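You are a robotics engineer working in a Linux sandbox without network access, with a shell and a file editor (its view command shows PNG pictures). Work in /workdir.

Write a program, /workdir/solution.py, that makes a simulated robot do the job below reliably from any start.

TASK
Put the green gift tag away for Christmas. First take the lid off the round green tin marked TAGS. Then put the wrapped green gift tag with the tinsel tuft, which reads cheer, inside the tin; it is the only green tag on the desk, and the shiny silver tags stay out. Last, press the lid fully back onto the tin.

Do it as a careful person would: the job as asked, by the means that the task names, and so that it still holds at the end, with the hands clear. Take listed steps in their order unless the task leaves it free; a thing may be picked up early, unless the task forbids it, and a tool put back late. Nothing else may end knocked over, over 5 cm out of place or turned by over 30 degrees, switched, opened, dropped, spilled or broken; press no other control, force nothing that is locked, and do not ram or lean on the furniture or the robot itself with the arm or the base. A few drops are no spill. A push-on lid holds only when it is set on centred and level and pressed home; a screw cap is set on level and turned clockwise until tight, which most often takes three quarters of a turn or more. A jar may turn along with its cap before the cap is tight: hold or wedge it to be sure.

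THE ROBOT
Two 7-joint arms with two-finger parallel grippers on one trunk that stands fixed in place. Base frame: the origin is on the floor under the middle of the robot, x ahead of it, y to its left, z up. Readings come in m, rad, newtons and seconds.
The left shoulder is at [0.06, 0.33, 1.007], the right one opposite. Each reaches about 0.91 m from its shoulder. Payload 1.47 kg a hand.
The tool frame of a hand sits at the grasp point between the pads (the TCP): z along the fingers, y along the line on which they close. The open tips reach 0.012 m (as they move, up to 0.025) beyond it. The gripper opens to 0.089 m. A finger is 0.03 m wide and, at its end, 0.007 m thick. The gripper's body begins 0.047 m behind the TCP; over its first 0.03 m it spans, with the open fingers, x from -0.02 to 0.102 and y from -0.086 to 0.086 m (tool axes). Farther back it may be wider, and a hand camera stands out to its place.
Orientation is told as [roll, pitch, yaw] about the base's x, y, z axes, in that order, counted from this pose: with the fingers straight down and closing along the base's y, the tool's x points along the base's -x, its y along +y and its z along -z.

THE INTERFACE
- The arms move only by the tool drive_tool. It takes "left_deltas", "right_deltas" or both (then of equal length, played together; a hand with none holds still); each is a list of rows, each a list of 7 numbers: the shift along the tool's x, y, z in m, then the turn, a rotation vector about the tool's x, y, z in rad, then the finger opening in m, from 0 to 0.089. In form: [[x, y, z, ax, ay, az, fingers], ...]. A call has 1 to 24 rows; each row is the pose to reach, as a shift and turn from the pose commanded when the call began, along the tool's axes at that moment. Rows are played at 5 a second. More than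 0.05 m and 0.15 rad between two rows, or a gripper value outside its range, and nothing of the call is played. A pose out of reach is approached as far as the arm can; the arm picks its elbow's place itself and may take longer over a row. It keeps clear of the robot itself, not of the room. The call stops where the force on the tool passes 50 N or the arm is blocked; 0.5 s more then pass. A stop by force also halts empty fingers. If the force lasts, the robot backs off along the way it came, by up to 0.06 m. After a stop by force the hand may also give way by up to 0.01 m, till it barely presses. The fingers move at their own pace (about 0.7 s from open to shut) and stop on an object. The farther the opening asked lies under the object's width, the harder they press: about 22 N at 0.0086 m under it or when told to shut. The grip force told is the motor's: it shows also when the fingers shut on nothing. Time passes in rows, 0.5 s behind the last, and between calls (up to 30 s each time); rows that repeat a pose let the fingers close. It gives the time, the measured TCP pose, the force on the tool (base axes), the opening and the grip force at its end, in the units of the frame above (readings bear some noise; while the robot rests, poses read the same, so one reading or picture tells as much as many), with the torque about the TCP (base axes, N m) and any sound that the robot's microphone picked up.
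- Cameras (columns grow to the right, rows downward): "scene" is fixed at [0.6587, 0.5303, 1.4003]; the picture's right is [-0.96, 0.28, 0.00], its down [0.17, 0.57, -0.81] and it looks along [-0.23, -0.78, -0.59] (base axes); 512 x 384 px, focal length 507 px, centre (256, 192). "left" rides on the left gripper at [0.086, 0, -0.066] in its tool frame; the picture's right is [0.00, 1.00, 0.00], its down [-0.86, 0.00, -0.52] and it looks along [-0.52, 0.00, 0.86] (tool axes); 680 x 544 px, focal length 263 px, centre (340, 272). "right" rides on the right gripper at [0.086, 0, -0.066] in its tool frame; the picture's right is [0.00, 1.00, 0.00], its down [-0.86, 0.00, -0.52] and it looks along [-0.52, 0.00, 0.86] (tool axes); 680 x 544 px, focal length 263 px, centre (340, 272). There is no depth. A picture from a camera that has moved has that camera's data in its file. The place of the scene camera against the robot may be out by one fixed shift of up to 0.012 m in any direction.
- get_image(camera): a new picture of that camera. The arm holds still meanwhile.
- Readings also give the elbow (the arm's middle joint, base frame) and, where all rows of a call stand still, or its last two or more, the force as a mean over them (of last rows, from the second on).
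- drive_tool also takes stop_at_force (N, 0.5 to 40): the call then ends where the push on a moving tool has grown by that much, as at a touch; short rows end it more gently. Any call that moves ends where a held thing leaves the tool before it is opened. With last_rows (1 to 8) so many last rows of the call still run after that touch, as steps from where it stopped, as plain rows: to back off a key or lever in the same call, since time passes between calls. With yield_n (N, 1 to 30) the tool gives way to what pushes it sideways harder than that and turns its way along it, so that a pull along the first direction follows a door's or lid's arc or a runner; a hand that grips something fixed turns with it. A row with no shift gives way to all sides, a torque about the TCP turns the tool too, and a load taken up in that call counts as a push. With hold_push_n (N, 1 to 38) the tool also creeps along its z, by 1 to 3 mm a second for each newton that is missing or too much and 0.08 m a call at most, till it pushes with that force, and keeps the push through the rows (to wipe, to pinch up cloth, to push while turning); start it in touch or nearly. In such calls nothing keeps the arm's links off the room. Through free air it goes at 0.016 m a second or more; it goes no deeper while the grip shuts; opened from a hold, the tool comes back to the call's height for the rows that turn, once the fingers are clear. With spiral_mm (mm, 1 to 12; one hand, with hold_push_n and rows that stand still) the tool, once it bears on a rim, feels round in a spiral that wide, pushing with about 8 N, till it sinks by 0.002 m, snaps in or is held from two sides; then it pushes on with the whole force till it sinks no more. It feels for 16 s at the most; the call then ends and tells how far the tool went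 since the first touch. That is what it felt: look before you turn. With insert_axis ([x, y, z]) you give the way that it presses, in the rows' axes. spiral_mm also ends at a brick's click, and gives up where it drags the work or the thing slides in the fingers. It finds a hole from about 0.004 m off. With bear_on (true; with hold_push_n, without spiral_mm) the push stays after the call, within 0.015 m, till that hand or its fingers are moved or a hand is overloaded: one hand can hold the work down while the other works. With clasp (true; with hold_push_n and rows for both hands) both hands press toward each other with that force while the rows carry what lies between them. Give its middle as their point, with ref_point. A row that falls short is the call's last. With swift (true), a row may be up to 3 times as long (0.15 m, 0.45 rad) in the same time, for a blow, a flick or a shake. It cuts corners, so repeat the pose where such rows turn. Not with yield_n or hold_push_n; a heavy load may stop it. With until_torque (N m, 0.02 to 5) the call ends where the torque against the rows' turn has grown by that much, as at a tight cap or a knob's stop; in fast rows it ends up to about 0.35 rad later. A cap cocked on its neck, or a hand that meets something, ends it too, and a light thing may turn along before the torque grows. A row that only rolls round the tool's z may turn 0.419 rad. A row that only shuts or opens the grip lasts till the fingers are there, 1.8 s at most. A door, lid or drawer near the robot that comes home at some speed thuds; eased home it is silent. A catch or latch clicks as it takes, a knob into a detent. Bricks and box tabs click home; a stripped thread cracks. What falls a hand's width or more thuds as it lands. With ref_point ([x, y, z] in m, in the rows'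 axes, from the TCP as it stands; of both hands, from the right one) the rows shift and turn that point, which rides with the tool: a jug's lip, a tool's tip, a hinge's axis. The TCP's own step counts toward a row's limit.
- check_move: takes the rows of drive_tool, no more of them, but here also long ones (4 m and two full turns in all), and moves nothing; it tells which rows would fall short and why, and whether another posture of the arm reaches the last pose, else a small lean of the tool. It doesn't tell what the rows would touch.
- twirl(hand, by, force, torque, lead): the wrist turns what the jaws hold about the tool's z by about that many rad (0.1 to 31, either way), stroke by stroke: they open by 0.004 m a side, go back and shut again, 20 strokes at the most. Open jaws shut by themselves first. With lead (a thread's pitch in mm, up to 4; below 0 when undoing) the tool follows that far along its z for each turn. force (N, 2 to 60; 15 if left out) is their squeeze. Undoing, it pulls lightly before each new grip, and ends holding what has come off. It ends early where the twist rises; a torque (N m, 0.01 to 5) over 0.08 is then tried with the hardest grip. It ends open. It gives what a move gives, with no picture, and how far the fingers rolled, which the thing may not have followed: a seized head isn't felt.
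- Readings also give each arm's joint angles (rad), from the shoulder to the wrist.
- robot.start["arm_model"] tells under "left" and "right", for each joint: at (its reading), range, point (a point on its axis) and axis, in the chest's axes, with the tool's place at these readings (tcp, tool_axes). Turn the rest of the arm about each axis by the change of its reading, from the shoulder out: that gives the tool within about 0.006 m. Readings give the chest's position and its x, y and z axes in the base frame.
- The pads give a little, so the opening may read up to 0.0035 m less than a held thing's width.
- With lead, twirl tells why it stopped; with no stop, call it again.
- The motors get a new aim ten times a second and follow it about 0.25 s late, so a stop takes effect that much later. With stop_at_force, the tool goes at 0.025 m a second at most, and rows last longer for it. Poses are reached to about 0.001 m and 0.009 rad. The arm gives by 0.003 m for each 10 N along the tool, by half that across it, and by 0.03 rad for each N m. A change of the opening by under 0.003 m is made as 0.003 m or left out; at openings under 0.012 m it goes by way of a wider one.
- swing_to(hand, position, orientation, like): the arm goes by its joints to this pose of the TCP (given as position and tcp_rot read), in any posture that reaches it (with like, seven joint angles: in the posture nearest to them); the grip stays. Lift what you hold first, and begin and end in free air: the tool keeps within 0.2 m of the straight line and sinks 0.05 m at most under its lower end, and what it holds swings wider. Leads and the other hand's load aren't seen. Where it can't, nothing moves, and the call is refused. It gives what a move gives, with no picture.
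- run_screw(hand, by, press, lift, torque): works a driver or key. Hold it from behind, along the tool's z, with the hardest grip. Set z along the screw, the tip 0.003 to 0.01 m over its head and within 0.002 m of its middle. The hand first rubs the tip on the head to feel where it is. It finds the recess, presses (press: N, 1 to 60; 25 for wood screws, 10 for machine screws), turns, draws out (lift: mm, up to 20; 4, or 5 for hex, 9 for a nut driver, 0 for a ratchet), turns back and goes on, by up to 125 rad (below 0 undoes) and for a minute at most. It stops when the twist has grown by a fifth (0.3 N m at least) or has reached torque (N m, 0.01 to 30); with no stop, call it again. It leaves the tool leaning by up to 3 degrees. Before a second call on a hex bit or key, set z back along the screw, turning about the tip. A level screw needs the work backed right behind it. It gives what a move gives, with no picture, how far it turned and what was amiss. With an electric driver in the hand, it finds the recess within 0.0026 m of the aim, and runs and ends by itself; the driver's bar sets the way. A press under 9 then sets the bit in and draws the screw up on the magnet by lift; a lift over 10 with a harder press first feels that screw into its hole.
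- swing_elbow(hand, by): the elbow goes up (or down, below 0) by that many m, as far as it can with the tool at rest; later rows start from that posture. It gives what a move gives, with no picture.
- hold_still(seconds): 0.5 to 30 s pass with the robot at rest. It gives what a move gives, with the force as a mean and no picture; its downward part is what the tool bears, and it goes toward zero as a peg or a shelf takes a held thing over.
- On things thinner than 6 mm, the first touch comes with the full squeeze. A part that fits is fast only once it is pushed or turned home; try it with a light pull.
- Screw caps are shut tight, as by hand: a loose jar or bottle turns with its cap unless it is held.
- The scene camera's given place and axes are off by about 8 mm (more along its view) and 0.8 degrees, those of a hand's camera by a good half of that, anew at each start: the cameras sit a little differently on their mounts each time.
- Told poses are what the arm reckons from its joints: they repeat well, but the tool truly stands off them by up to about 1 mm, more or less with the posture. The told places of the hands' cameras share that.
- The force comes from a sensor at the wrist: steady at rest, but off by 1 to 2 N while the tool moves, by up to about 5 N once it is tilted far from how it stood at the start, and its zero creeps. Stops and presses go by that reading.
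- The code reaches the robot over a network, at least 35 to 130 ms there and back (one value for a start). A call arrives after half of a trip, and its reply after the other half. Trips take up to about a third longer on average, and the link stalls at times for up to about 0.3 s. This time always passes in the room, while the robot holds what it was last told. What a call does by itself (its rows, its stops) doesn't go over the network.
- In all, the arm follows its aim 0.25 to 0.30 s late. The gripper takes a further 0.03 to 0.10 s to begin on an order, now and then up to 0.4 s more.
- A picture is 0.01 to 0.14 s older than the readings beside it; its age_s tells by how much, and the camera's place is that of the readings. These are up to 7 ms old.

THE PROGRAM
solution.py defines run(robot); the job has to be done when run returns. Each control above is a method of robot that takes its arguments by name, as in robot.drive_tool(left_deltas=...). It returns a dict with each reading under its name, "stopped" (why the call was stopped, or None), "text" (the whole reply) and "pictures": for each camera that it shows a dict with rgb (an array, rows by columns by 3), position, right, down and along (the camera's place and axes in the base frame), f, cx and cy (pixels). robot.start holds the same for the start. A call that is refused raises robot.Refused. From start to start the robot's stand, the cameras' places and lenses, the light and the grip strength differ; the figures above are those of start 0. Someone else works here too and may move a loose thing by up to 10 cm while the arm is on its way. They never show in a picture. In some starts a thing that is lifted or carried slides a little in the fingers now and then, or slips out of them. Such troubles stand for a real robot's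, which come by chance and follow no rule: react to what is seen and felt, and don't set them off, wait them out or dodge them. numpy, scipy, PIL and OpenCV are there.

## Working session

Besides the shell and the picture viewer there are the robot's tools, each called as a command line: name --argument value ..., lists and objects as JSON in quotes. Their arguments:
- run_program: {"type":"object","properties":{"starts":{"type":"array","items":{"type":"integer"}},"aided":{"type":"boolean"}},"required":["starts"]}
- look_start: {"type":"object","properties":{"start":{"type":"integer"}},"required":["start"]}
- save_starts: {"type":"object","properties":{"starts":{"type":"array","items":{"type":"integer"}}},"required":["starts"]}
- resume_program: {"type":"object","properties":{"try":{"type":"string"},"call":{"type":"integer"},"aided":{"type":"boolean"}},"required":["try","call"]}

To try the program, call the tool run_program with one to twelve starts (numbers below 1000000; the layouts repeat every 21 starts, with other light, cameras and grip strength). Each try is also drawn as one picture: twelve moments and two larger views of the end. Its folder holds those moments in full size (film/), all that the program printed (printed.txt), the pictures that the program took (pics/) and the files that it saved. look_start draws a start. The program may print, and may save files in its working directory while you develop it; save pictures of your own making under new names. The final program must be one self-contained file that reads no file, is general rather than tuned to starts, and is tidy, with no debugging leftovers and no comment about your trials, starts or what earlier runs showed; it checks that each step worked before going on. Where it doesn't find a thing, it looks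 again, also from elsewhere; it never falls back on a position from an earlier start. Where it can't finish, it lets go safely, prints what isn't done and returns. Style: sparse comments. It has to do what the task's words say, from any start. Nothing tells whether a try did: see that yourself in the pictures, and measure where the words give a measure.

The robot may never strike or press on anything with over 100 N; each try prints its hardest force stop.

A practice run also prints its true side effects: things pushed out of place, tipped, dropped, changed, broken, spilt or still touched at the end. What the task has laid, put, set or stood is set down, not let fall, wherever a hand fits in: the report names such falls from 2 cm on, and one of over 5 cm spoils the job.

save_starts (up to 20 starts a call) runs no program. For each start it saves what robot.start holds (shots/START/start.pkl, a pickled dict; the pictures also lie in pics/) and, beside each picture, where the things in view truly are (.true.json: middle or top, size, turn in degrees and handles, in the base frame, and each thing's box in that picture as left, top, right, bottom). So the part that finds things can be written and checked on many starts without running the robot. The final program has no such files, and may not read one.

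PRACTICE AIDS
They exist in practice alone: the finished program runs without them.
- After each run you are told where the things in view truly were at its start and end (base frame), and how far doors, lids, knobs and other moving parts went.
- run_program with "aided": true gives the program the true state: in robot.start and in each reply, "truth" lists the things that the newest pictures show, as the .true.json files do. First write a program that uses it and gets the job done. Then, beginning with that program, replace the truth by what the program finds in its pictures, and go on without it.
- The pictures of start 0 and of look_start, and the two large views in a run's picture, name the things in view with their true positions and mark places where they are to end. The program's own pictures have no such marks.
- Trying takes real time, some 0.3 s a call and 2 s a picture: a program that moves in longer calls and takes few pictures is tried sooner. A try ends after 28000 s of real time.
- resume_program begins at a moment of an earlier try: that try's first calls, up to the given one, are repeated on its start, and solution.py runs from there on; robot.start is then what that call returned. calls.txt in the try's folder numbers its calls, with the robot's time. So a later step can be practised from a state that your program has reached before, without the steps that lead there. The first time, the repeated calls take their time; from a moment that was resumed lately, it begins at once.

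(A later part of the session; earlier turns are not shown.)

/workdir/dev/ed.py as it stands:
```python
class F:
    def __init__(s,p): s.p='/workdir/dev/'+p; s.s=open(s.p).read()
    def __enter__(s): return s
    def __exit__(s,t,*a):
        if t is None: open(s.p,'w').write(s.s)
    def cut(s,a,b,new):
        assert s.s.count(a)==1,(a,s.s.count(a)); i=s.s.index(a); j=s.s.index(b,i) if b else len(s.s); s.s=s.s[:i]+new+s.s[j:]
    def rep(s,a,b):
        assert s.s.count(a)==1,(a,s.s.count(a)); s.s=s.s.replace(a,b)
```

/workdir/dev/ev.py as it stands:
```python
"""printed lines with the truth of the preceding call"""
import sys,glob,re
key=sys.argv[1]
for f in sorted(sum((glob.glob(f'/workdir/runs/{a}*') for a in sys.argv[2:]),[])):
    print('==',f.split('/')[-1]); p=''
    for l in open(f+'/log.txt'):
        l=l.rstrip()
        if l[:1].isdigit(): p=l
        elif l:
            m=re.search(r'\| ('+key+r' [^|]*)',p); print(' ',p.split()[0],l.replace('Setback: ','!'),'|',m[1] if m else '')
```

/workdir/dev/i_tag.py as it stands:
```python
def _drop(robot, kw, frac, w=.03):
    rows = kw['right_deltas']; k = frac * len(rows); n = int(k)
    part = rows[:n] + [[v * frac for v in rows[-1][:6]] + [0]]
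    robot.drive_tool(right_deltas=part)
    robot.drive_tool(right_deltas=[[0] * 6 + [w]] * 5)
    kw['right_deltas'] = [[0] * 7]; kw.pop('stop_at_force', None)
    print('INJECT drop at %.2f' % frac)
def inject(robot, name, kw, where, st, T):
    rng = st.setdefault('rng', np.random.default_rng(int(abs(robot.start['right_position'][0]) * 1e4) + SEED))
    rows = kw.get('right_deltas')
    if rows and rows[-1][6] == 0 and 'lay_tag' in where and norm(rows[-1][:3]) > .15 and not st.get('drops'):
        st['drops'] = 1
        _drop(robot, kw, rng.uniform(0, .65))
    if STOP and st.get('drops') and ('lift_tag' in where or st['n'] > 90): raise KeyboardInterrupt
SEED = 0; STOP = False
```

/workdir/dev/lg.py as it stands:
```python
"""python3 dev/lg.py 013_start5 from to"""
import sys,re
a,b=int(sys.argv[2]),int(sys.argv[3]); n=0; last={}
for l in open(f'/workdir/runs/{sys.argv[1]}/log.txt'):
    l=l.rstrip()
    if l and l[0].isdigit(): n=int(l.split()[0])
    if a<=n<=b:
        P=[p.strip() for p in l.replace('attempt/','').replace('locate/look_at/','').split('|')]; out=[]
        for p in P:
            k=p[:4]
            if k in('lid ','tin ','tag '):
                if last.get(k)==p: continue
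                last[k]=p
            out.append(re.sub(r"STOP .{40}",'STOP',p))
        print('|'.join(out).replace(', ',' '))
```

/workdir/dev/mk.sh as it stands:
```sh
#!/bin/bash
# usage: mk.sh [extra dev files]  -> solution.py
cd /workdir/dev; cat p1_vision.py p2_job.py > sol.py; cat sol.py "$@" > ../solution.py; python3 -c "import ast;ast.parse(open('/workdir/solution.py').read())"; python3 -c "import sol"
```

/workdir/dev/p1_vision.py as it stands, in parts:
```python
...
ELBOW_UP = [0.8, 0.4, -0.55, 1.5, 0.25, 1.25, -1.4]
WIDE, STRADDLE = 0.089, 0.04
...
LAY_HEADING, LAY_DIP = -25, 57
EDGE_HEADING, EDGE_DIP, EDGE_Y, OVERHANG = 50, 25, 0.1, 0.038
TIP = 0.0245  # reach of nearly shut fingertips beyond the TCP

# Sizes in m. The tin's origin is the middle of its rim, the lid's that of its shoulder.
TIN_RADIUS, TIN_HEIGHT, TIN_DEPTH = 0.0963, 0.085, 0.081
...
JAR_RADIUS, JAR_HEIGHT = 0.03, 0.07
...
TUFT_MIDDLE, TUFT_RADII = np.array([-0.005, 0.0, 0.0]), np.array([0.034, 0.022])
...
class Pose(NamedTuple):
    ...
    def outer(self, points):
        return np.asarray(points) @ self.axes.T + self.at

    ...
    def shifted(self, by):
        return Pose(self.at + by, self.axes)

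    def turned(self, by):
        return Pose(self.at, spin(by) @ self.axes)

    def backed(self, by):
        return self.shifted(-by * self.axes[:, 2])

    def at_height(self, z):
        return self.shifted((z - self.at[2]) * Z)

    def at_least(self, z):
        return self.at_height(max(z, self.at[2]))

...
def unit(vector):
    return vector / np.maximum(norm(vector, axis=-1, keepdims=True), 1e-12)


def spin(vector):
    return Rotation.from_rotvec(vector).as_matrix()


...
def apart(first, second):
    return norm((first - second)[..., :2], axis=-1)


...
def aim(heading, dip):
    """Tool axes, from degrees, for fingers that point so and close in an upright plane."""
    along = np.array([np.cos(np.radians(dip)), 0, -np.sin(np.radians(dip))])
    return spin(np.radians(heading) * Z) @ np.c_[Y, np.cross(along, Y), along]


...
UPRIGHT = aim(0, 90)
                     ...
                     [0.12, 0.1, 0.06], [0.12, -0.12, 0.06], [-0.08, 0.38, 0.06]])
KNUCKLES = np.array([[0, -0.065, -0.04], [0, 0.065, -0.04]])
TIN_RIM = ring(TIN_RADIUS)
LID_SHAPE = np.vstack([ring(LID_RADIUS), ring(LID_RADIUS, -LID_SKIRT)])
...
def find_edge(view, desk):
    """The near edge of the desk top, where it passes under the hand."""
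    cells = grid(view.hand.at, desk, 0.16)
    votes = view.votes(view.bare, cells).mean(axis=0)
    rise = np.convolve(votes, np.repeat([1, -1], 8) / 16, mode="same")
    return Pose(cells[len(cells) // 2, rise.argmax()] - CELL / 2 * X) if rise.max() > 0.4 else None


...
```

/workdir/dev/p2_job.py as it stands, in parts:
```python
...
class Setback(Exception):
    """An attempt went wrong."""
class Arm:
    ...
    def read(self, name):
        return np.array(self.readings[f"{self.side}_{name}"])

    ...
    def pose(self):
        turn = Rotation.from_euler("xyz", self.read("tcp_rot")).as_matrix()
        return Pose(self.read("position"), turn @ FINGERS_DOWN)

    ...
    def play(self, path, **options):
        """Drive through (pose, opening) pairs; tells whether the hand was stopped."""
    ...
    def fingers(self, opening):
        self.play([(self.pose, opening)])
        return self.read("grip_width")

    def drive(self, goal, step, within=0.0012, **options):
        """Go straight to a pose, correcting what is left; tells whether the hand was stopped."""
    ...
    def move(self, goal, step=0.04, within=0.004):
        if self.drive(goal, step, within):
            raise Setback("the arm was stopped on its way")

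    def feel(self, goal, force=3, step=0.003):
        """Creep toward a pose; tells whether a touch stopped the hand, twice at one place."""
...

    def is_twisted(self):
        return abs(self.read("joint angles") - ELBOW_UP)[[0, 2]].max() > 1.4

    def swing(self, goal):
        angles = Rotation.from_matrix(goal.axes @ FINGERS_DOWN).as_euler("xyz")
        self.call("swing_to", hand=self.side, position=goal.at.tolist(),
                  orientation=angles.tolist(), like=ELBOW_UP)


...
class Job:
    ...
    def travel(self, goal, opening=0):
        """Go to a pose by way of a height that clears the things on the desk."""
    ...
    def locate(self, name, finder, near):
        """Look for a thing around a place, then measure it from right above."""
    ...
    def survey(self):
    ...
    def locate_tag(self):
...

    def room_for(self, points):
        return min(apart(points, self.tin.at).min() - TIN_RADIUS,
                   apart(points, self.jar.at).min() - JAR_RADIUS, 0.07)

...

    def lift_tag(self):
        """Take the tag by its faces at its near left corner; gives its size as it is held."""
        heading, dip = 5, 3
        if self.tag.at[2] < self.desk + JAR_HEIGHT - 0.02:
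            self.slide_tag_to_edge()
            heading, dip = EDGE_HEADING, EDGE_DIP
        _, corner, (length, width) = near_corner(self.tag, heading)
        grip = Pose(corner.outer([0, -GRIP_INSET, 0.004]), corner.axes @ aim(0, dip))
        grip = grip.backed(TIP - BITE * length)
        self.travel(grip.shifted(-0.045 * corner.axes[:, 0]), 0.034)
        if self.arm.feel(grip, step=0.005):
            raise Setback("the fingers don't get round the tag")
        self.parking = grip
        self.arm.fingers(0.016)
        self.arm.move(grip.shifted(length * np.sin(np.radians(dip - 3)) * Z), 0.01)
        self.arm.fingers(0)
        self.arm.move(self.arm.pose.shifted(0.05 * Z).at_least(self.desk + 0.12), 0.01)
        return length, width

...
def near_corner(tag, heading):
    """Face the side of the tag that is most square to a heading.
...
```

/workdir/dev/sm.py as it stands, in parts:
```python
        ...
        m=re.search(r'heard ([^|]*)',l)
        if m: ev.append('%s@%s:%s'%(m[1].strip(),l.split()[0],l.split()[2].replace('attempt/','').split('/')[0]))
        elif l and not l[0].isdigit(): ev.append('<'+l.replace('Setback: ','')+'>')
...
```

View /workdir/dev/z.png

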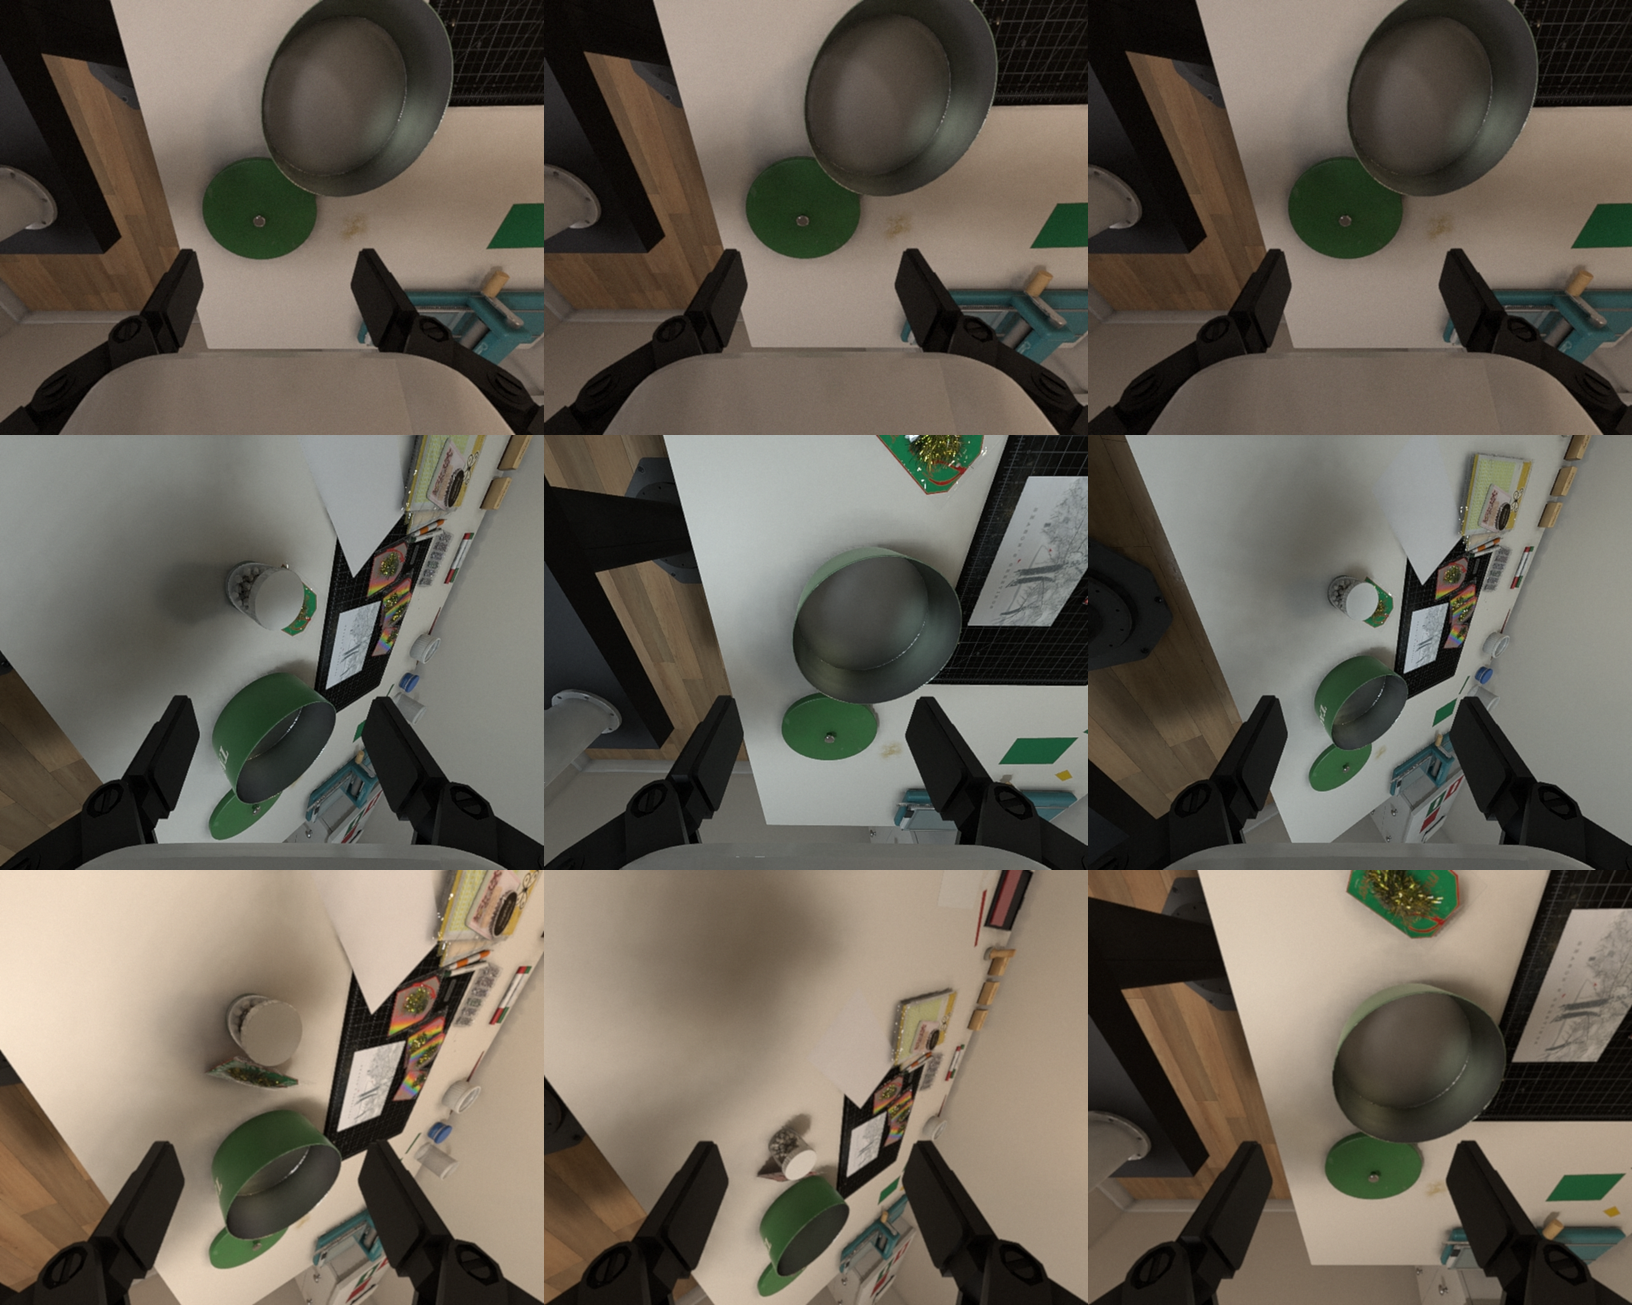

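```bash
cd /workdir/dev && python3 lg.py 023_start4 105 128 | cut -c1-150 | sed 's/store_tag\///; s/|w.* F\[[^]]*\]//'; python3 lg.py 023_start8 48 66 | cut -c1-150 | sed 's/store_tag\///; s/|w.* F\[[^]]*\]//'
```

```text
105 172s locate_lid/travel/move|529.6 -323.1 948.9|0 0 -90|q 0.1 0.5 -0.1 1.4 -3.1 -1.2 1.5|lid 503 -349 776 y-97 t0|tin 610 -18
106 173s locate_lid/travel/move|529.8 -322.4 903.0|0 0 -90|q 0.3 0.6 -0.4 1.4 -2.9 -1.1 1.4
107 173s locate_lid/view right|529.8 -322.4 903.0|0 0 -90|q 0.3 0.6 -0.4 1.4 -2.9 -1.1 1.4
108 174s locate_lid/travel/move|529.8 -322.5 917.6|0 0 -90|q 0.3 0.6 -0.5 1.4 -2.9 -1.2 1.4
109 176s locate_lid/travel/move|503.5 -369.8 917.7|0 0 -90|q 0.3 0.5 -0.6 1.6 -2.8 -1.1 1.2
110 176s locate_lid/travel/move|504.2 -369.3 904.1|-0 -0 -90|q 0.3 0.5 -0.6 1.6 -2.8 -1.1 1.2
111 176s locate_lid/view right|504.2 -369.3 904.1|-0 -0 -90|q 0.3 0.5 -0.6 1.6 -2.8 -1.1 1.2
112 177s tag_is_in/locate_tin/travel/move|504.0 -369.2 918.2|-0 -0 -90|q 0.3 0.5 -0.6 1.6 -2.9 -1.1 1.2
113 180s tag_is_in/locate_tin/travel/move|557.3 -120.0 964.6|0 0 -90  SHORT|q 0.5 1.1 -0.6 0.5 -2.7 -1.7 1.8
114 181s tag_is_in/locate_tin/travel/move|557.1 -117.3 964.8|0 0 -90  SHORT|q 0.5 1.1 -0.6 0.5 -2.6 -1.7 1.8
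115 184s tag_is_in/locate_tin/travel/move|502.1 107.8 985.6|30 0 -90  SHORT|q 1.1 1.1 -0.9 0.4 -2.7 -1.4 2.3
116 184s tag_is_in/locate_tin/travel/move|501.2 111.3 985.4|31 1 -90  SHORT|q 1.1 1.1 -0.9 0.4 -2.7 -1.4 2.3
117 187s tag_is_in/locate_tin/travel/move|527.9 -252.1 1013.2|-0 0 -90|q 0.6 0.7 -0.9 1.2 -2.6 -1.5 1.4
118 187s tag_is_in/locate_tin/view right|527.9 -252.1 1013.2|-0 0 -90|q 0.6 0.7 -0.9 1.2 -2.6 -1.5 1.4
119 188s tag_is_in/locate_tin/travel/move|577.0 -224.8 990.3|0 -0 -90  SHORT|q 0.4 1.0 -0.6 0.6 -2.7 -1.7 1.6
120 189s tag_is_in/locate_tin/travel/move|578.8 -223.9 989.8|0 -0 -90  SHORT|q 0.3 1.0 -0.6 0.6 -2.7 -1.7 1.6
121 191s tag_is_in/locate_tin/travel/move|565.5 -192.2 1003.4|0 -0 -90  SHORT|q 0.3 0.9 -0.1 0.5 -3.0 -1.7 1.8
122 191s tag_is_in/locate_tin/travel/move|555.6 -172.2 1012.0|1 0 -90  SHORT|q 0.3 0.9 -0.1 0.6 -3.0 -1.6 1.8
123 194s tag_is_in/locate_tin/travel/move|600.0 -14.6 1010.9|28 0 -90  SHORT|q 0.7 1.0 -0.4 0.4 -3.1 -1.3 2.1
124 194s tag_is_in/locate_tin/travel/move|600.0 -14.6 1010.9|28 0 -90  SHORT|q 0.7 1.0 -0.4 0.4 -3.1 -1.3 2.1
125 196s tag_is_in/locate_tin/travel/move|610.4 -50.1 1014.7|26 0 -90  SHORT|q 0.6 1.0 -0.3 0.4 -3.1 -1.4 2.1
126 198s tag_is_in/locate_tin/travel/move|610.5 -52.4 1014.8|25 0 -90  SHORT|q 0.6 1.0 -0.3 0.4 -3.1 -1.4 2.1
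127 200s tag_is_in/locate_tin/travel/move|560.7 34.1 1013.3|28 1 -90  SHORT|q 0.8 1.0 -0.4 0.4 -3.1 -1.4 2.2
128 201s tag_is_in/locate_tin/travel/move|559.2 34.8 1012.2|28 1 -90  SHORT|q 0.8 1.0 -0.5 0.3 -3.0 -1.4 2.2
Setback: the open tin is not in sight.
48 74s tag_is_in/locate_tin/view right|619.2 -119.8 973.7|-0 -0 -90|q 1.0 0.6 -0.8 1.4 0.4 1.3 -1.5|lid 580 -350 776
49 77s locate_tag/travel/move|522.0 115.4 949.8|35 1 -90|q 1.8 0.6 -1.1 1.8 0.1 0.6 -0.7
50 78s locate_tag/travel/move|520.7 118.5 936.1|35 -0 -90|q 1.8 0.6 -1.0 1.8 0.1 0.6 -0.7
51 78s locate_tag/view right|520.7 118.5 936.1|35 -0 -90|q 1.8 0.6 -1.0 1.8 0.1 0.6 -0.7
52 81s locate_tag/travel/move|519.9 118.5 948.3|35 -0 -90|q 1.8 0.6 -1.0 1.8 0.1 0.6 -0.7
53 83s locate_tag/travel/move|520.8 297.7 970.4|35 -0 -90  SHORT|q 1.2 1.2 -0.8 0.3 0.2 1.3 -0.6
54 84s locate_tag/travel/move|520.7 297.8 970.3|35 -0 -90  SHORT|q 1.2 1.2 -0.8 0.3 0.2 1.3 -0.6
55 87s locate_tag/travel/move|556.5 -63.3 998.4|-0 0 -90|q 1.1 0.4 -0.8 1.6 0.3 1.3 -1.3
56 87s locate_tag/view right|556.5 -63.3 998.4|-0 0 -90|q 1.1 0.4 -0.8 1.6 0.3 1.3 -1.3
57 92s locate_tag/travel/move|465.8 156.6 1038.0|33 -0 -90|q 1.7 0.4 -0.9 1.6 -0.2 0.9 -0.5
58 92s locate_tag/view right|465.8 156.6 1038.0|33 -0 -90|q 1.7 0.4 -0.9 1.6 -0.2 0.9 -0.5
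59 96s locate_tag/travel/move|640.3 214.9 995.8|35 0 -90|q 1.0 1.2 -0.5 0.4 0.0 1.2 -0.7
60 96s locate_tag/view right|640.3 214.9 995.8|35 0 -90|q 1.0 1.2 -0.5 0.4 0.0 1.2 -0.7
61 98s locate_tag/travel/move|634.5 197.4 988.8|35 -0 -90  SHORT|q 0.8 1.4 -0.5 -0.1 0.1 1.4 -0.7
62 99s locate_tag/travel/move|635.1 195.5 988.2|35 -0 -90  SHORT|q 0.8 1.4 -0.5 -0.1 0.1 1.4 -0.7
63 100s locate_tag/travel/move|635.9 194.5 988.4|35 -0 -90  SHORT|q 0.8 1.4 -0.5 -0.1 0.1 1.4 -0.7
64 101s locate_tag/travel/move|635.9 192.4 989.3|34 -1 -90  SHORT|q 0.8 1.4 -0.5 -0.1 0.1 1.4 -0.7
65 102s locate_tag/travel/move|605.6 238.1 989.1|35 -0 -90  SHORT|q 1.1 1.1 -0.5 0.5 0.0 1.2 -0.7
66 103s locate_tag/travel/move|603.5 240.2 989.2|35 -0 -90  SHORT|q 1.1 1.2 -0.5 0.4 0.0 1.2 -0.7
Setback: the green tag is not in sight.
```

```bash
cd /workdir/dev && for a in "023_start0 61 70" "023_start1 63 72" "023_start7 63 92"; do python3 lg.py $a | grep drag_tag | grep -v travel | sed 's/store_tag\/lift_tag\/slide_tag_to_edge\///; s/|q[^|]*//; s/|lid[^|]*//; s/|tin[^|]*//' | cut -c1-170; echo; done
```

```text
64 94s drag_tag/feel|540.4 40.4 783.7|0 0 -130|w40.0 F[0.1 -0.1 0.9] STOP|tag 462 -8 764 y-133 t0
65 95s drag_tag/feel|540.5 40.4 783.7|0 0 -130|w40.0 F[0.4 -0.1 0.4] STOP
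66 101s drag_tag|451.5 -0.6 783.1|0 0 -127|w40.0 F[2.6 1.7 5.0]|tag 420 -48 764 y-127 t0
67 102s drag_tag|449.8 -2.7 810.9|0 -0 -127|w40.0 F[0.1 0.0 0.1]|tag 417 -51 764 y-127 t0

66 94s drag_tag/feel|496.2 138.0 793.0|0 0 -130|w40.3 F[0.4 -0.6 -0.3] STOP
67 95s drag_tag/feel|496.8 138.0 792.7|0 0 -130|w40.3 F[0.5 -0.6 -0.1] STOP|tag 505 134 764 y-131 t0
68 100s drag_tag|432.2 64.0 784.7|0 1 -129|w40.3 F[1.4 1.3 4.4]|tag 470 93 764 y-130 t0
69 102s drag_tag|429.8 62.2 810.1|0 0 -129|w40.3 F[0.3 -0.5 -0.4]|tag 469 92 764 y-130 t0

66 101s drag_tag/feel|566.7 117.6 793.2|0 0 -70|w39.6 F[-0.4 -0.4 1.0] STOP
67 102s drag_tag/feel|566.2 117.1 793.2|0 0 -70|w39.2 F[-0.3 -0.1 1.0] STOP
68 108s drag_tag|475.2 77.8 793.0|1 0 -114|w39.6 F[1.6 2.2 4.6]|tag 511 83 764 y-88 t0
69 109s drag_tag|473.3 76.9 820.8|0 -0 -114|w39.6 F[0.1 -0.1 0.2]
77 120s drag_tag/feel|501.4 80.2 793.3|0 0 -70|w39.6 F[-0.2 0.1 0.8] STOP
78 122s drag_tag/feel|501.5 80.7 793.3|0 0 -70|w39.6 F[0.0 0.1 0.8] STOP|tag 511 84 764 y-88 t0
79 127s drag_tag|420.2 137.3 793.1|1 -0 -112|w40.0 F[2.1 -1.3 6.3]|tag 448 119 764 y-97 t0
80 128s drag_tag|418.1 137.1 819.8|0 -0 -112|w39.6 F[-0.1 0.2 0.1]|tag 445 119 764 y-97 t0
88 143s drag_tag/feel|435.0 117.6 787.6|-0 0 -10|w39.6 F[0.0 0.0 0.4] STOP|tag 445 118 764 y-97 t0
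89 144s drag_tag/feel|434.9 118.0 786.8|-0 0 -10|w39.6 F[-0.1 -0.2 1.2] STOP|tag 444 117 764 y-97 t0
90 150s drag_tag|361.0 78.5 787.5|1 -0 -43|w40.4 F[0.7 1.1 5.8]|tag 379 70 764 y-109 t0
91 151s drag_tag|359.5 77.0 814.2|0 -0 -43|w39.6 F[0.5 0.1 0.1]|tag 377 67 764 y-109 t0
```

```bash
cd /workdir/dev && python3 - <<'E'
from ed import F
with F('p1_vision.py') as f:
    f.rep('KNUCKLES = np.array([[0, -0.065, -0.04], [0, 0.065, -0.04]])\n','')
    f.rep('TIP = 0.0245  # reach of nearly shut fingertips beyond the TCP\n','TIP = 0.0245  # reach of nearly shut fingertips beyond the TCP\nKNUCKLE = 0.045  # how far the linkage of a finger stands out from its pad\n')
with F('p2_job.py') as f:
    f.cut('    def is_twisted(self):','    def swing(','''    def is_twisted(self):
        """Whether the shoulder or the wrist has turned over, which costs reach."""
        off = abs(self.read("joint angles") - ELBOW_UP)
        return max(off[0], off[2]) > 1.4 or (off[4] > 2 and self.pose.axes[2, 2] < -0.7)

''')
    f.cut('    def room_for(','    def lift_tag(','''    def room_for(self, points, enough):
        return min(apart(points, self.tin.at).min() - TIN_RADIUS,
                   apart(points, self.jar.at).min() - JAR_RADIUS, enough)

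    def drag_tag(self, shift, turn):
        """Slide the tag over the desk under the fingertips, one either side of its tuft."""
        holds = []
        for heading in range(-50, 81, 10):
            hand = Pose(self.tag.outer(TUFT_MIDDLE), aim(heading, 90))
            half = norm(TUFT_RADII * (hand.axes[:, 1] @ self.tag.axes)[:2]) + 0.004
            knuckles = hand.outer(np.outer([-1, 1], (half + KNUCKLE) * Y))
            holds.append((half - 3 * self.room_for(knuckles, 0.01), hand, 2 * half))
        _, hand, opening = min(holds, key=lambda hold: hold[0])
        self.travel(hand.backed(0.065), opening)
        self.arm.feel(hand.at_height(self.desk + 0.012))
        if self.arm.pose.at[2] > self.desk + TIP + 0.018:
            raise Setback("the fingers don't get down to the tag")
        path = [(self.arm.pose.shifted(part * shift).turned(part * turn * Z), opening)
                for part in np.linspace(-0.2, 1, 24).clip(0)]
        self.arm.play(path, hold_push_n=5)
        self.arm.drive(self.arm.pose.backed(0.03), 0.02, within=0.015)
        self.tag = self.tag.shifted(shift)

    def slide_tag_to_edge(self):
        """Make a corner of a tag that lies on the desk overhang the near edge."""
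        edge = self.locate("desk's edge", lambda view: find_edge(view, self.desk),
                           np.array([self.tin.at[0] - 0.2, EDGE_Y, self.desk]))
        for _ in range(10):
            heading, corner, _ = near_corner(self.tag, EDGE_HEADING)
            middle, turn = self.tag.outer(TUFT_MIDDLE), np.radians(EDGE_HEADING - heading)
            spots = [edge.at + aside * Y for aside in (0, -0.05, 0.05, -0.1, 0.1)]
            if abs(turn) > 0.3:
                # The tag turns with the fingers only while it slides.
                spots = [spot for spot in spots if apart(spot, middle) > 0.045]
            elif abs(edge.at[0] - corner.at[0] - OVERHANG) < 0.004:
                return
            spot = max(spots, key=lambda spot: self.room_for(np.linspace(middle, spot, 8)[1:], 0.07))
            turn *= self.room_for(middle, 0.1) > 0.075
            shift = spot - middle - (OVERHANG + X @ spin(turn * Z) @ (corner.at - middle)) * X
            self.drag_tag(unit(shift * (X + Y)) * min(apart(shift, 0), 0.1), turn)
            self.locate_tag()
        raise Setback("the tag doesn't slide to the desk's edge")

''')
    f.cut('        self.arm.move(grip.shifted(length * np.sin(','        return length, width','''        rise = length * np.sin(np.radians(dip - 3)) * Z
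        self.arm.move(grip.shifted(rise), 0.01)
        self.arm.fingers(0)
        self.arm.move(grip.at_least(self.desk + TIN_HEIGHT + 0.04).shifted(rise), 0.01)
''')
with F('p1_vision.py') as f:
    f.rep('50, 25, 0.1, 0.038','50, 25, 0.12, 0.038')
E
sed -i 's/SEED = 0/SEED = 1/' i_tag.py; ./mk.sh wrap.py i_tag.py
```

```text
(no output)
```

run_program --starts '[0,1,2,3,4,7,8,9]' --aided true

```text
start 0: the program ran to its end; ended at 330 s after 252 calls; force stops 0; side effects: tag cheer was dropped, not set down; gift tag was let fall 11 cm into its place; picture: runs/024_start0/film.png
truly, at the start (base frame, m): tag tin middle [0.62, -0.15, 0.801], turned -90.0 degrees; gift tag middle [0.6, 0.09, 0.833], turned -90.0 degrees; jar lid middle [0.6, 0.09, 0.822], turned -90.0 degrees; pearl beads jar middle [0.6, 0.09, 0.792], turned -90.0 degrees; lid middle [0.62, -0.15, 0.847], turned -90.0 degrees
truly, at the end (base frame, m): tag tin middle [0.62, -0.15, 0.801], turned -90.0 degrees; gift tag middle [0.69, 0.017, 0.764], turned -123.0 degrees
truly, parts that move: cover of the winter card turns from 0 (shut) to 170 (open) degrees: -0 at the start, -0 to -0 on the way, -0 at the end
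Not done: put the green tag into the tin, press the lid back on.

start 1: the program ran to its end; ended at 399 s after 246 calls; force stops 0; side effects: none; picture: runs/024_start1/film.png
truly, at the start (base frame, m): tag tin middle [0.57, -0.05, 0.801], turned -90.0 degrees; gift tag middle [0.55, 0.19, 0.833], turned -90.0 degrees; lid middle [0.57, -0.05, 0.847], turned -90.0 degrees; jar lid middle [0.55, 0.19, 0.822], turned -90.0 degrees; pearl beads jar middle [0.55, 0.19, 0.792], turned -90.0 degrees
truly, at the end (base frame, m): tag tin middle [0.569, -0.052, 0.801], turned -89.0 degrees; gift tag middle [0.369, 0.047, 0.764], turned -121.0 degrees; lid middle [0.53, -0.299, 0.776], turned -90.0 degrees; jar lid middle [0.55, 0.19, 0.822], turned -90.0 degrees; pearl beads jar middle [0.55, 0.19, 0.792], turned -90.0 degrees
truly, parts that move: cover of the winter card turns from 0 (shut) to 170 (open) degrees: -0 at the start, -0 to -0 on the way, -0 at the end
Not done: put the green tag into the tin, press the lid back on.

start 2: the program ran to its end; ended at 121 s after 86 calls; force stops 0; side effects: tag cheer was dropped, not set down; gift tag was let fall 13 cm into its place; picture: runs/024_start2/film.png
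truly, at the start (base frame, m): tag tin middle [0.62, -0.1, 0.801], turned -90.0 degrees; gift tag middle [0.6, 0.14, 0.833], turned -90.0 degrees; lid middle [0.62, -0.1, 0.847], turned -90.0 degrees; pearl beads jar middle [0.6, 0.14, 0.792], turned -90.0 degrees
truly, at the end (base frame, m): tag tin middle [0.62, -0.1, 0.801], turned -90.0 degrees; gift tag middle [0.609, -0.081, 0.768], turned -144.0 degrees; lid middle [0.62, -0.1, 0.847], turned -90.0 degrees
truly, parts that move: cover of the winter card turns from 0 (shut) to 170 (open) degrees: -0 at the start, -0 to -0 on the way, -0 at the end
Done.

start 3: the program ran to its end; ended at 118 s after 87 calls; force stops 0; side effects: tag cheer was dropped, not set down; gift tag was let fall 13 cm into its place; picture: runs/024_start3/film.png
truly, at the start (base frame, m): tag tin middle [0.62, -0.15, 0.801], turned -90.0 degrees; gift tag middle [0.6, 0.09, 0.833], turned -90.0 degrees; lid middle [0.62, -0.15, 0.847], turned -90.0 degrees; pearl beads jar middle [0.6, 0.09, 0.792], turned -90.0 degrees
truly, at the end (base frame, m): tag tin middle [0.62, -0.15, 0.801], turned -90.0 degrees; gift tag middle [0.617, -0.133, 0.768], turned -148.0 degrees; lid middle [0.62, -0.15, 0.847], turned -90.0 degrees
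truly, parts that move: cover of the winter card turns from 0 (shut) to 170 (open) degrees: -0 at the start, -0 to -0 on the way, -0 at the end
Done.

start 4: the program ran to its end; ended at 259 s after 173 calls; force stops 0; side effects: none; picture: runs/024_start4/film.png
truly, at the start (base frame, m): tag tin middle [0.57, -0.05, 0.801], turned -90.0 degrees; gift tag middle [0.55, 0.19, 0.833], turned -90.0 degrees; pearl beads jar middle [0.55, 0.19, 0.792], turned -90.0 degrees; lid middle [0.57, -0.05, 0.847], turned -90.0 degrees; paper sheet middle [0.731, 0.305, 0.761], its own corners [[0.71, 0.432, 0.759], [0.607, 0.338, 0.759], [0.752, 0.178, 0.762], [0.855, 0.272, 0.762]], 100% lying open; paper sheet middle [0.734, 0.31, 0.761], its own corners [[0.71, 0.436, 0.759], [0.609, 0.34, 0.759], [0.757, 0.183, 0.762], [0.859, 0.279, 0.762]], 100% lying open
truly, at the end (base frame, m): tag tin middle [0.57, -0.051, 0.801], turned -90.0 degrees; gift tag middle [0.599, -0.066, 0.768], turned -26.0 degrees; lid middle [0.57, -0.051, 0.847], turned -91.0 degrees; jar lid middle [0.55, 0.19, 0.822], turned -90.0 degrees; pearl beads jar middle [0.55, 0.19, 0.792], turned -90.0 degrees
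truly, parts that move: cover of the winter card turns from 0 (shut) to 170 (open) degrees: -0 at the start, -0 to -0 on the way, -0 at the end
Done.

start 7: the program ran to its end; ended at 239 s after 149 calls; force stops 0; side effects: none; picture: runs/024_start7/film.png
truly, at the start (base frame, m): tag tin middle [0.57, -0.05, 0.801], turned -90.0 degrees; gift tag middle [0.55, 0.19, 0.833], turned -90.0 degrees; lid middle [0.57, -0.05, 0.847], turned -90.0 degrees; pearl beads jar middle [0.55, 0.19, 0.792], turned -90.0 degrees
truly, at the end (base frame, m): tag tin middle [0.569, -0.05, 0.801], turned -90.0 degrees; gift tag middle [0.593, -0.064, 0.768], turned -27.0 degrees; lid middle [0.569, -0.05, 0.847], turned -89.0 degrees; jar lid middle [0.55, 0.19, 0.822], turned -90.0 degrees; pearl beads jar middle [0.55, 0.19, 0.792], turned -90.0 degrees
truly, parts that move: cover of the winter card turns from 0 (shut) to 170 (open) degrees: -0 at the start, -0 to -0 on the way, -0 at the end
Done.

start 8: the program ran to its end; ended at 390 s after 228 calls; force stops 0; side effects: none; picture: runs/024_start8/film.png
truly, at the start (base frame, m): tag tin middle [0.62, -0.1, 0.801], turned -90.0 degrees; gift tag middle [0.6, 0.14, 0.833], turned -90.0 degrees; lid middle [0.62, -0.1, 0.847], turned -90.0 degrees; pearl beads jar middle [0.6, 0.14, 0.792], turned -90.0 degrees
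truly, at the end (base frame, m): tag tin middle [0.621, -0.1, 0.801], turned -90.0 degrees; gift tag middle [0.419, 0.091, 0.764], turned -127.0 degrees
truly, parts that move: cover of the winter card turns from 0 (shut) to 170 (open) degrees: -0 at the start, -0 to -0 on the way, -0 at the end
Not done: put the green tag into the tin, press the lid back on.

start 9: the program ran to its end; ended at 123 s after 87 calls; force stops 0; side effects: tag cheer was dropped, not set down; gift tag was let fall 8 cm into its place; picture: runs/024_start9/film.png
truly, at the start (base frame, m): tag tin middle [0.62, -0.15, 0.801], turned -90.0 degrees; gift tag middle [0.6, 0.09, 0.833], turned -90.0 degrees; pearl beads jar middle [0.6, 0.09, 0.792], turned -90.0 degrees; lid middle [0.62, -0.15, 0.847], turned -90.0 degrees
truly, at the end (base frame, m): tag tin middle [0.62, -0.15, 0.801], turned -90.0 degrees; gift tag middle [0.609, -0.14, 0.768], turned -169.0 degrees; lid middle [0.62, -0.15, 0.847], turned -91.0 degrees
truly, parts that move: cover of the winter card turns from 0 (shut) to 170 (open) degrees: -0 at the start, -0 to -0 on the way, -0 at the end
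Done.
```

```bash
cd /workdir/dev && python3 ev.py tag 024 | sed 's/tag \[.*\] -\?1.0//' | cut -c1-130 | awk '/^==/{n=0} {if(n++<14 && n!=2 && n!=3 && n!=5)print}'
```

```text
== 024_start0
  40 !the fingers are empty. | tag 690 17 764 y-123 t180
  73 !a place is out of reach. | tag 690 17 764 y-123 t180
  88  yaw 148 | tag 690 17 764 y-123 t180
  105 !a place is out of reach. | tag 690 17 764 y-123 t180
  115  yaw 148 | tag 690 17 764 y-123 t180
  132 !a place is out of reach. | tag 690 17 764 y-123 t180
  147  yaw 148 | tag 690 17 764 y-123 t180
  164 !a place is out of reach. | tag 690 17 764 y-123 t180
  174  yaw 148 | tag 690 17 764 y-123 t180
  191 !a place is out of reach. | tag 690 17 764 y-123 t180
== 024_start1
  40 !the fingers are empty. | tag 555 112 764 y-109 t0
  78  yaw -5 | tag 471 77 764 y-95 t0
  89  yaw -2 | tag 406 94 764 y-92 t0
  100  yaw -15 | tag 380 88 764 y-105 t0
  111  yaw -32 | tag 369 47 764 y-121 t0
  114 !a place is out of reach. | tag 369 47 764 y-121 t0
  128  yaw -31 | tag 369 47 764 y-121 t0
  135 !a place is out of reach. | tag 369 47 764 y-121 t0
  149  yaw -31 | tag 369 47 764 y-121 t0
  156 !a place is out of reach. | tag 369 47 764 y-121 t0
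== 024_start2
  40 !the fingers are empty. | tag 609 -82 768 y-144 t0
== 024_start3
  40 !the fingers are empty. | tag 617 -132 768 y-148 t0
== 024_start4
  40 !the fingers are empty. | tag 500 104 764 y33 t180
  74  yaw -56 | tag 394 158 764 y34 t180
  85  yaw -40 | tag 370 97 764 y50 t180
  93 !the fingers are empty. | tag 367 100 764 y46 t180
  107  yaw -44 | tag 367 100 764 y46 t180
  171 Done. | tag 599 -66 768 y-26 t180
== 024_start7
  40 !the fingers are empty. | tag 499 103 764 y25 t180
  77  yaw -66 | tag 391 152 764 y24 t180
  88  yaw -40 | tag 371 92 764 y50 t180
  147 Done. | tag 593 -64 768 y-27 t180
== 024_start8
  40 !the fingers are empty. | tag 556 75 764 y-103 t0
  70  yaw -14 | tag 475 32 764 y-103 t0
  81  yaw -37 | tag 419 91 764 y-127 t0
  84 !a place is out of reach. | tag 419 91 764 y-127 t0
  103  yaw -37 | tag 419 91 764 y-127 t0
  110 !a place is out of reach. | tag 419 91 764 y-127 t0
  124  yaw -37 | tag 419 91 764 y-127 t0
  131 !a place is out of reach. | tag 419 91 764 y-127 t0
  152  yaw -37 | tag 419 91 764 y-127 t0
  159 !a place is out of reach. | tag 419 91 764 y-127 t0
== 024_start9
  40 !the fingers are empty. | tag 609 -140 768 y-169 t0
```

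```bash
cd /workdir/dev && for a in "024_start1 111 115" "024_start8 81 85" "024_start4 85 94" "024_start4 114 131" "024_start0 70 74"; do python3 lg.py $a | sed 's/store_tag\///; s/slide_tag_to_edge\///; s/|lid[^|]*//; s/|tin[^|]*//' | cut -c1-170; echo; done
```

```text
111 182s lift_tag/locate_tag/view right|365.1 27.4 890.9|0 0 -90|w88.8 F[-0.1 -0.3 -0.6]|q 1.0 0.1 -0.1 2.2 0.0 0.9 -0.7|tag 369 47 764 y-121 t0
tag [0.3627 0.0466 0.761 ] [-0.  0.  0.] 1.0 yaw -32
112 184s lift_tag/travel/move|364.7 27.0 947.8|0 0 -90|w88.8 F[0.1 -0.2 -0.7]|q 1.0 0.0 -0.1 2.1 0.0 1.0 -0.7|tag 369 47 764 y-121 t0
113 188s lift_tag/travel/move|279.0 -3.4 948.5|65 0 -32|w33.7 F[0.1 -0.5 -0.5]|q 1.7 -0.8 -1.0 2.9 -2.7 0.4 0.5
114 190s lift_tag/travel/move|279.8 -3.2 835.7|65 -0 -32|w33.7 F[0.2 -0.2 -0.2]  SHORT|q 2.0 -1.5 -2.0 2.9 -3.1 0.8 -0.3
Setback: a place is out of reach.
115 194s let_go/feel|261.5 -34.5 852.2|65 -0 -32|w33.7 F[0.2 -0.4 -0.8]|q 1.8 -1.4 -2.0 3.0 -3.0 0.7 -0.3

81 130s lift_tag/locate_tag/view right|414.0 78.6 891.0|0 -0 -90|w88.4 F[0.0 0.4 0.2]|q 1.4 0.4 -0.6 1.9 0.2 1.0 -0.9|tag 419 91 764 y-127 t0
tag [0.4134 0.0915 0.7602] [ 0.  0. -0.] 1.0 yaw -37
82 132s lift_tag/travel/move|414.3 78.7 948.4|0 -0 -90|w88.4 F[0.0 0.5 0.2]|q 1.4 0.3 -0.6 1.8 0.2 1.1 -0.8|tag 419 91 764 y-127 t0
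83 135s lift_tag/travel/move|326.5 48.0 948.8|65 -0 -37|w33.7 F[0.0 0.2 0.4]|q 1.6 -0.3 -0.7 2.6 -2.9 0.4 1.1
84 139s lift_tag/travel/move|325.2 49.9 800.6|65 -0 -37|w33.7 F[0.0 0.1 0.6]  SHORT|q 2.9 -0.5 -2.1 2.7 -3.1 0.9 1.1
Setback: a place is out of reach.
85 142s let_go/feel|302.9 21.1 817.3|65 -0 -37|w33.7 F[-0.1 0.3 0.6]|q 2.6 -0.4 -1.8 2.8 -3.0 0.9 1.1

85 132s lift_tag/locate_tag/view right|365.0 74.3 899.1|0 0 -90|w88.9 F[-0.3 -0.3 0.3]|q 1.7 0.3 -0.9 2.0 0.3 1.0 -0.8|tag 370 97 764 y50 t180
tag [0.3676 0.1009 0.7702] [ 0.  0. -0.] -1.0 yaw -40
86 135s lift_tag/travel/move|365.0 74.1 947.9|0 0 -90|w88.9 F[-0.2 0.0 0.0]|q 1.7 0.2 -0.9 1.9 0.2 1.1 -0.8|tag 370 97 764 y50 t180
87 137s lift_tag/travel/move|273.3 56.9 948.0|65 0 -40|w33.5 F[0.1 -0.6 0.2]|q 1.6 -0.4 -0.6 2.7 -2.5 0.5 0.9
88 140s lift_tag/travel/move|273.4 56.5 776.0|65 -0 -40|w33.5 F[0.4 -0.8 0.0]|q 1.9 0.3 -0.6 2.7 -2.8 0.9 1.7
89 142s lift_tag/feel|302.6 91.6 776.8|65 -0 -40|w33.5 F[-0.1 -0.8 0.2]|q 1.8 0.4 -0.6 2.6 -2.8 0.8 1.7
90 143s lift_tag/fingers|302.6 91.7 776.8|65 -0 -40|w15.5 F[0.0 -0.9 0.2]|q 1.8 0.4 -0.6 2.6 -2.8 0.8 1.7
91 145s lift_tag/move|301.5 91.4 806.6|65 -0 -40|w15.5 F[0.0 -0.8 0.1]|q 1.8 0.3 -0.6 2.6 -2.8 0.8 1.6|tag 372 98 772 y50 t157
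92 146s lift_tag/fingers|301.5 91.5 806.6|65 -0 -40|w2.2 F[-0.1 -0.8 0.1]|q 1.8 0.3 -0.6 2.6 -2.8 0.8 1.6|tag 373 100 776 y50 t153
93 147s lift_tag/move|302.2 90.7 851.8|65 0 -40|w0.0 F[0.0 -0.8 0.2] STOP|q 1.8 0.1 -0.7 2.6 -2.8 0.7 1.5|tag 367 100 764 y46 t180
Setback: the fingers are empty.
94 150s let_go/feel|278.9 62.8 868.9|65 0 -40|w40.0 F[0.0 -0.6 0.3]|q 1.8 -0.1 -0.7 2.7 -2.7 0.7 1.3

114 178s lift_tag/travel/move|266.9 68.1 775.8|65 0 -45|w33.8 F[-0.1 -0.7 0.2]|q 1.3 0.3 0.0 2.7 -2.6 1.0 1.5|tag 367 100 764 y46 t180
115 180s lift_tag/feel|298.8 100.1 775.9|65 0 -45|w33.8 F[0.0 -0.9 0.2]|q 1.3 0.4 -0.1 2.5 -2.7 0.9 1.5
116 181s lift_tag/fingers|298.9 100.0 776.0|65 0 -44|w15.8 F[-0.1 -1.0 0.1]|q 1.3 0.4 -0.1 2.5 -2.7 0.9 1.5
117 183s lift_tag/move|299.8 99.7 807.3|65 -0 -45|w15.8 F[-0.1 -0.8 0.3]|q 1.3 0.2 -0.1 2.6 -2.6 0.8 1.4|tag 369 102 772 y46 t156
118 184s lift_tag/fingers|299.9 99.7 807.3|65 0 -45|w1.4 F[0.0 -0.9 0.1]|q 1.3 0.2 -0.1 2.6 -2.6 0.8 1.4|tag 370 104 777 y46 t154
119 186s lift_tag/move|299.7 100.4 914.1|65 -0 -45|w1.4 F[0.1 -0.9 0.0]|q 1.2 -0.1 -0.1 2.6 -2.5 0.5 1.1|tag 370 104 884 y46 t154
120 190s lay_tag/move|583.0 -4.4 948.8|33 -0 -115|w1.4 F[0.2 -0.5 -0.1]|q 0.9 0.4 -0.2 1.8 -0.6 0.9 -0.1|tag 590 -59 896 y-24 t122
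121 190s lay_tag/view right|583.0 -4.4 948.8|33 -0 -115|w1.4 F[0.2 -0.5 -0.1]|q 0.9 0.4 -0.2 1.8 -0.6 0.9 -0.1
122 194s lay_tag/feel|583.4 -3.5 865.2|33 0 -115|w1.4 F[-0.1 -0.3 0.1]|q 0.9 0.5 -0.3 1.8 -0.6 0.7 0.0|tag 590 -58 812 y-24 t123
123 197s lay_tag/feel|583.6 -2.8 844.1|33 0 -115|w2.2 F[-0.5 -0.2 1.4] STOP|q 0.9 0.5 -0.3 1.8 -0.7 0.7 0.1|tag 593 -59 793 y-25 t128
124 198s lay_tag/feel|583.7 -3.1 844.4|33 -0 -115|w2.2 F[0.1 -0.7 0.8] STOP|q 0.9 0.5 -0.3 1.8 -0.7 0.7 0.1|tag 592 -59 794 y-26 t127
125 199s lay_tag/move|584.3 -3.6 848.4|33 0 -115|w1.4 F[0.1 -0.3 0.2]|q 0.9 0.5 -0.3 1.8 -0.7 0.7 0.1|tag 591 -59 797 y-25 t124
126 201s lay_tag/feel|604.1 -12.8 847.9|33 0 -115|w1.4 F[-0.3 0.1 0.1]|q 0.9 0.5 -0.3 1.8 -0.7 0.6 0.0|tag 612 -68 796 y-25 t124
127 202s lay_tag/feel|603.7 -12.3 844.8|33 0 -115|w2.2 F[-1.0 0.0 1.6]|q 0.9 0.5 -0.3 1.8 -0.7 0.6 0.0|tag 613 -68 794 y-25 t127
128 203s lay_tag|609.8 -15.2 848.1|33 0 -115|w14.0 F[-0.1 -0.4 -0.1]|q 0.9 0.6 -0.3 1.8 -0.6 0.7 0.0|tag 614 -69 794 y-25 t127
129 206s lay_tag|593.2 -7.1 808.6|10 0 -115|w23.0 F[0.0 -0.1 0.2]|q 0.6 0.6 0.0 1.7 -0.2 0.8 -0.4|tag 600 -65 768 y-26 t180
130 209s lay_tag/move|587.9 -5.5 838.5|10 0 -115|w23.0 F[-0.2 -0.2 -0.2]|q 0.6 0.6 0.0 1.7 -0.2 0.8 -0.4
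131 210s tag_is_in/locate_tin/travel/move|588.2 -5.5 916.9|10 0 -115|w23.0 F[-0.2 -0.2 -0.4]|q 0.6 0.5 0.0 1.6 -0.2 1.0 -0.4

70 105s lift_tag/drag_tag/travel/move|680.9 9.5 917.1|0 -0 -42|w52.8 F[0.1 0.1 0.4]  SHORT|q 0.5 1.2 -0.1 0.4 0.1 1.6 -1.9|tag 690 17 764 y-123 t180
71 105s lift_tag/drag_tag/travel/move|681.0 9.5 917.2|0 -0 -42|w52.8 F[0.2 0.0 0.1]  SHORT|q 0.5 1.2 -0.1 0.4 0.1 1.6 -1.9
72 106s lift_tag/drag_tag/travel/move|681.3 8.5 916.7|0 -0 -42|w52.8 F[0.1 0.1 0.2]  SHORT|q 0.5 1.2 -0.1 0.4 0.1 1.6 -1.9
73 107s lift_tag/drag_tag/travel/move|681.3 8.5 916.6|0 -0 -42|w52.8 F[0.1 0.1 0.1]  SHORT|q 0.5 1.2 -0.1 0.4 0.1 1.6 -1.9
Setback: a place is out of reach.
74 109s let_go/feel|679.3 7.5 927.0|1 -0 -42|w52.8 F[0.2 -0.1 0.0]  SHORT|q 0.5 1.1 -0.1 0.4 0.1 1.6 -1.9
```

```bash
cd /workdir/runs && for f in 01[0-5]*/log.txt; do if ! grep -q INJECT $f; then grep -B2 'fingers are empty' $f | grep -v '^--' | grep -v Setback | cut -d'|' -f1,2,4 | sed "s#^#${f%/log.txt} #; s/attempt\///" | cut -c1-190; fi; done; grep -B1 'fingers are empty' 024_start4/log.txt | cut -c1-220; ls | cut -c1-3 | uniq -c | tr '\n' ' '
```

```text
013_start13 70 96s seat_lid/lift_lid/move | 579.0 -349.4 838.0 | w21.2 F[-0.4, 0.4, -1.0]  
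013_start13 71 97s seat_lid/travel/move | 579.3 -349.1 898.2 | w0.0 F[0.1, 0.1, 0.3] STOP e commanded pose is now the measured one 
013_start19 21 25s open_tin/put_down/travel/move | 619.1 -100.1 917.3 | w21.3 F[-0.1, 0.0, -1.3]  
013_start19 22 28s open_tin/put_down/travel/move | 579.9 -348.7 918.3 | w0.0 F[0.0, 0.2, 0.1] STOP e commanded pose is now the measured one heard thud 
40 58s attempt/store_tag/lay_tag/move | 519.7 147.9 909.9 | 70 3 -98 | w0.0 F[0.5, -0.5, 0.2]  | q 1.5 0.6 -0.5 1.8 -1.3 0.8 0.7 | lid 531 -300 776 y-90 t0 | tin 570 -50 801 y-90 t0 | tag 500 104 764 y33 t180
Setback: the fingers are empty.
--
93 147s attempt/store_tag/lift_tag/move | 302.2 90.7 851.8 | 65 0 -40 | w0.0 F[0.0, -0.8, 0.2] STOP e commanded pose is now the measured one | q 1.8 0.1 -0.7 2.6 -2.8 0.7 1.5 | lid 531 -300 776 y-90 t0 | tin 570 -50 801 
Setback: the fingers are empty.
      1 003       1 004       1 005       1 006       6 007      12 008      12 009       1 010       1 011       4 012      12 013      12 014      12 015       6 016       8 017       6 018       1 019       1 020       2 021       2 022       6 023       8 024 
```

```bash
cd /workdir/dev && cat > t_reach.py <<'E'
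def _run(robot):
    job = Job(robot); arm = job.arm; job.survey()
    x = .352 if job.tin.at[0] > .6 else .3
    for dip in (25,):
      for y in (.03, .11, .19):
        for h in (0, 12, 24, 36, 48):
            grip = Pose(np.array([x, y, .764]), aim(h, dip)); out = []
            try:
                job.travel(Pose(np.array([x + .06, y - .02, .9]), UPRIGHT), WIDE)
                pre = grip.shifted(-.045 * aim(h, 0)[:, 2])
                job.travel(pre, .034)
                arm.move(grip, .01); out.append(arm.read('joint angles').round(1))
                arm.move(grip.at_height(.925), .02)
                arm.move(Pose(job.tin.at + [0, .04, .13], aim(-25, 57)), .02); out.append(arm.read('joint angles').round(1))
            except Setback as e:
                out.append(str(e)[:90]); out.append(arm.read('joint angles').round(1)); out.append(arm.pose.at.round(2))
            print('reach', dip, x, y, h, *out)
E
./mk.sh wrap.py t_reach.py
```

```text
(no output)
```

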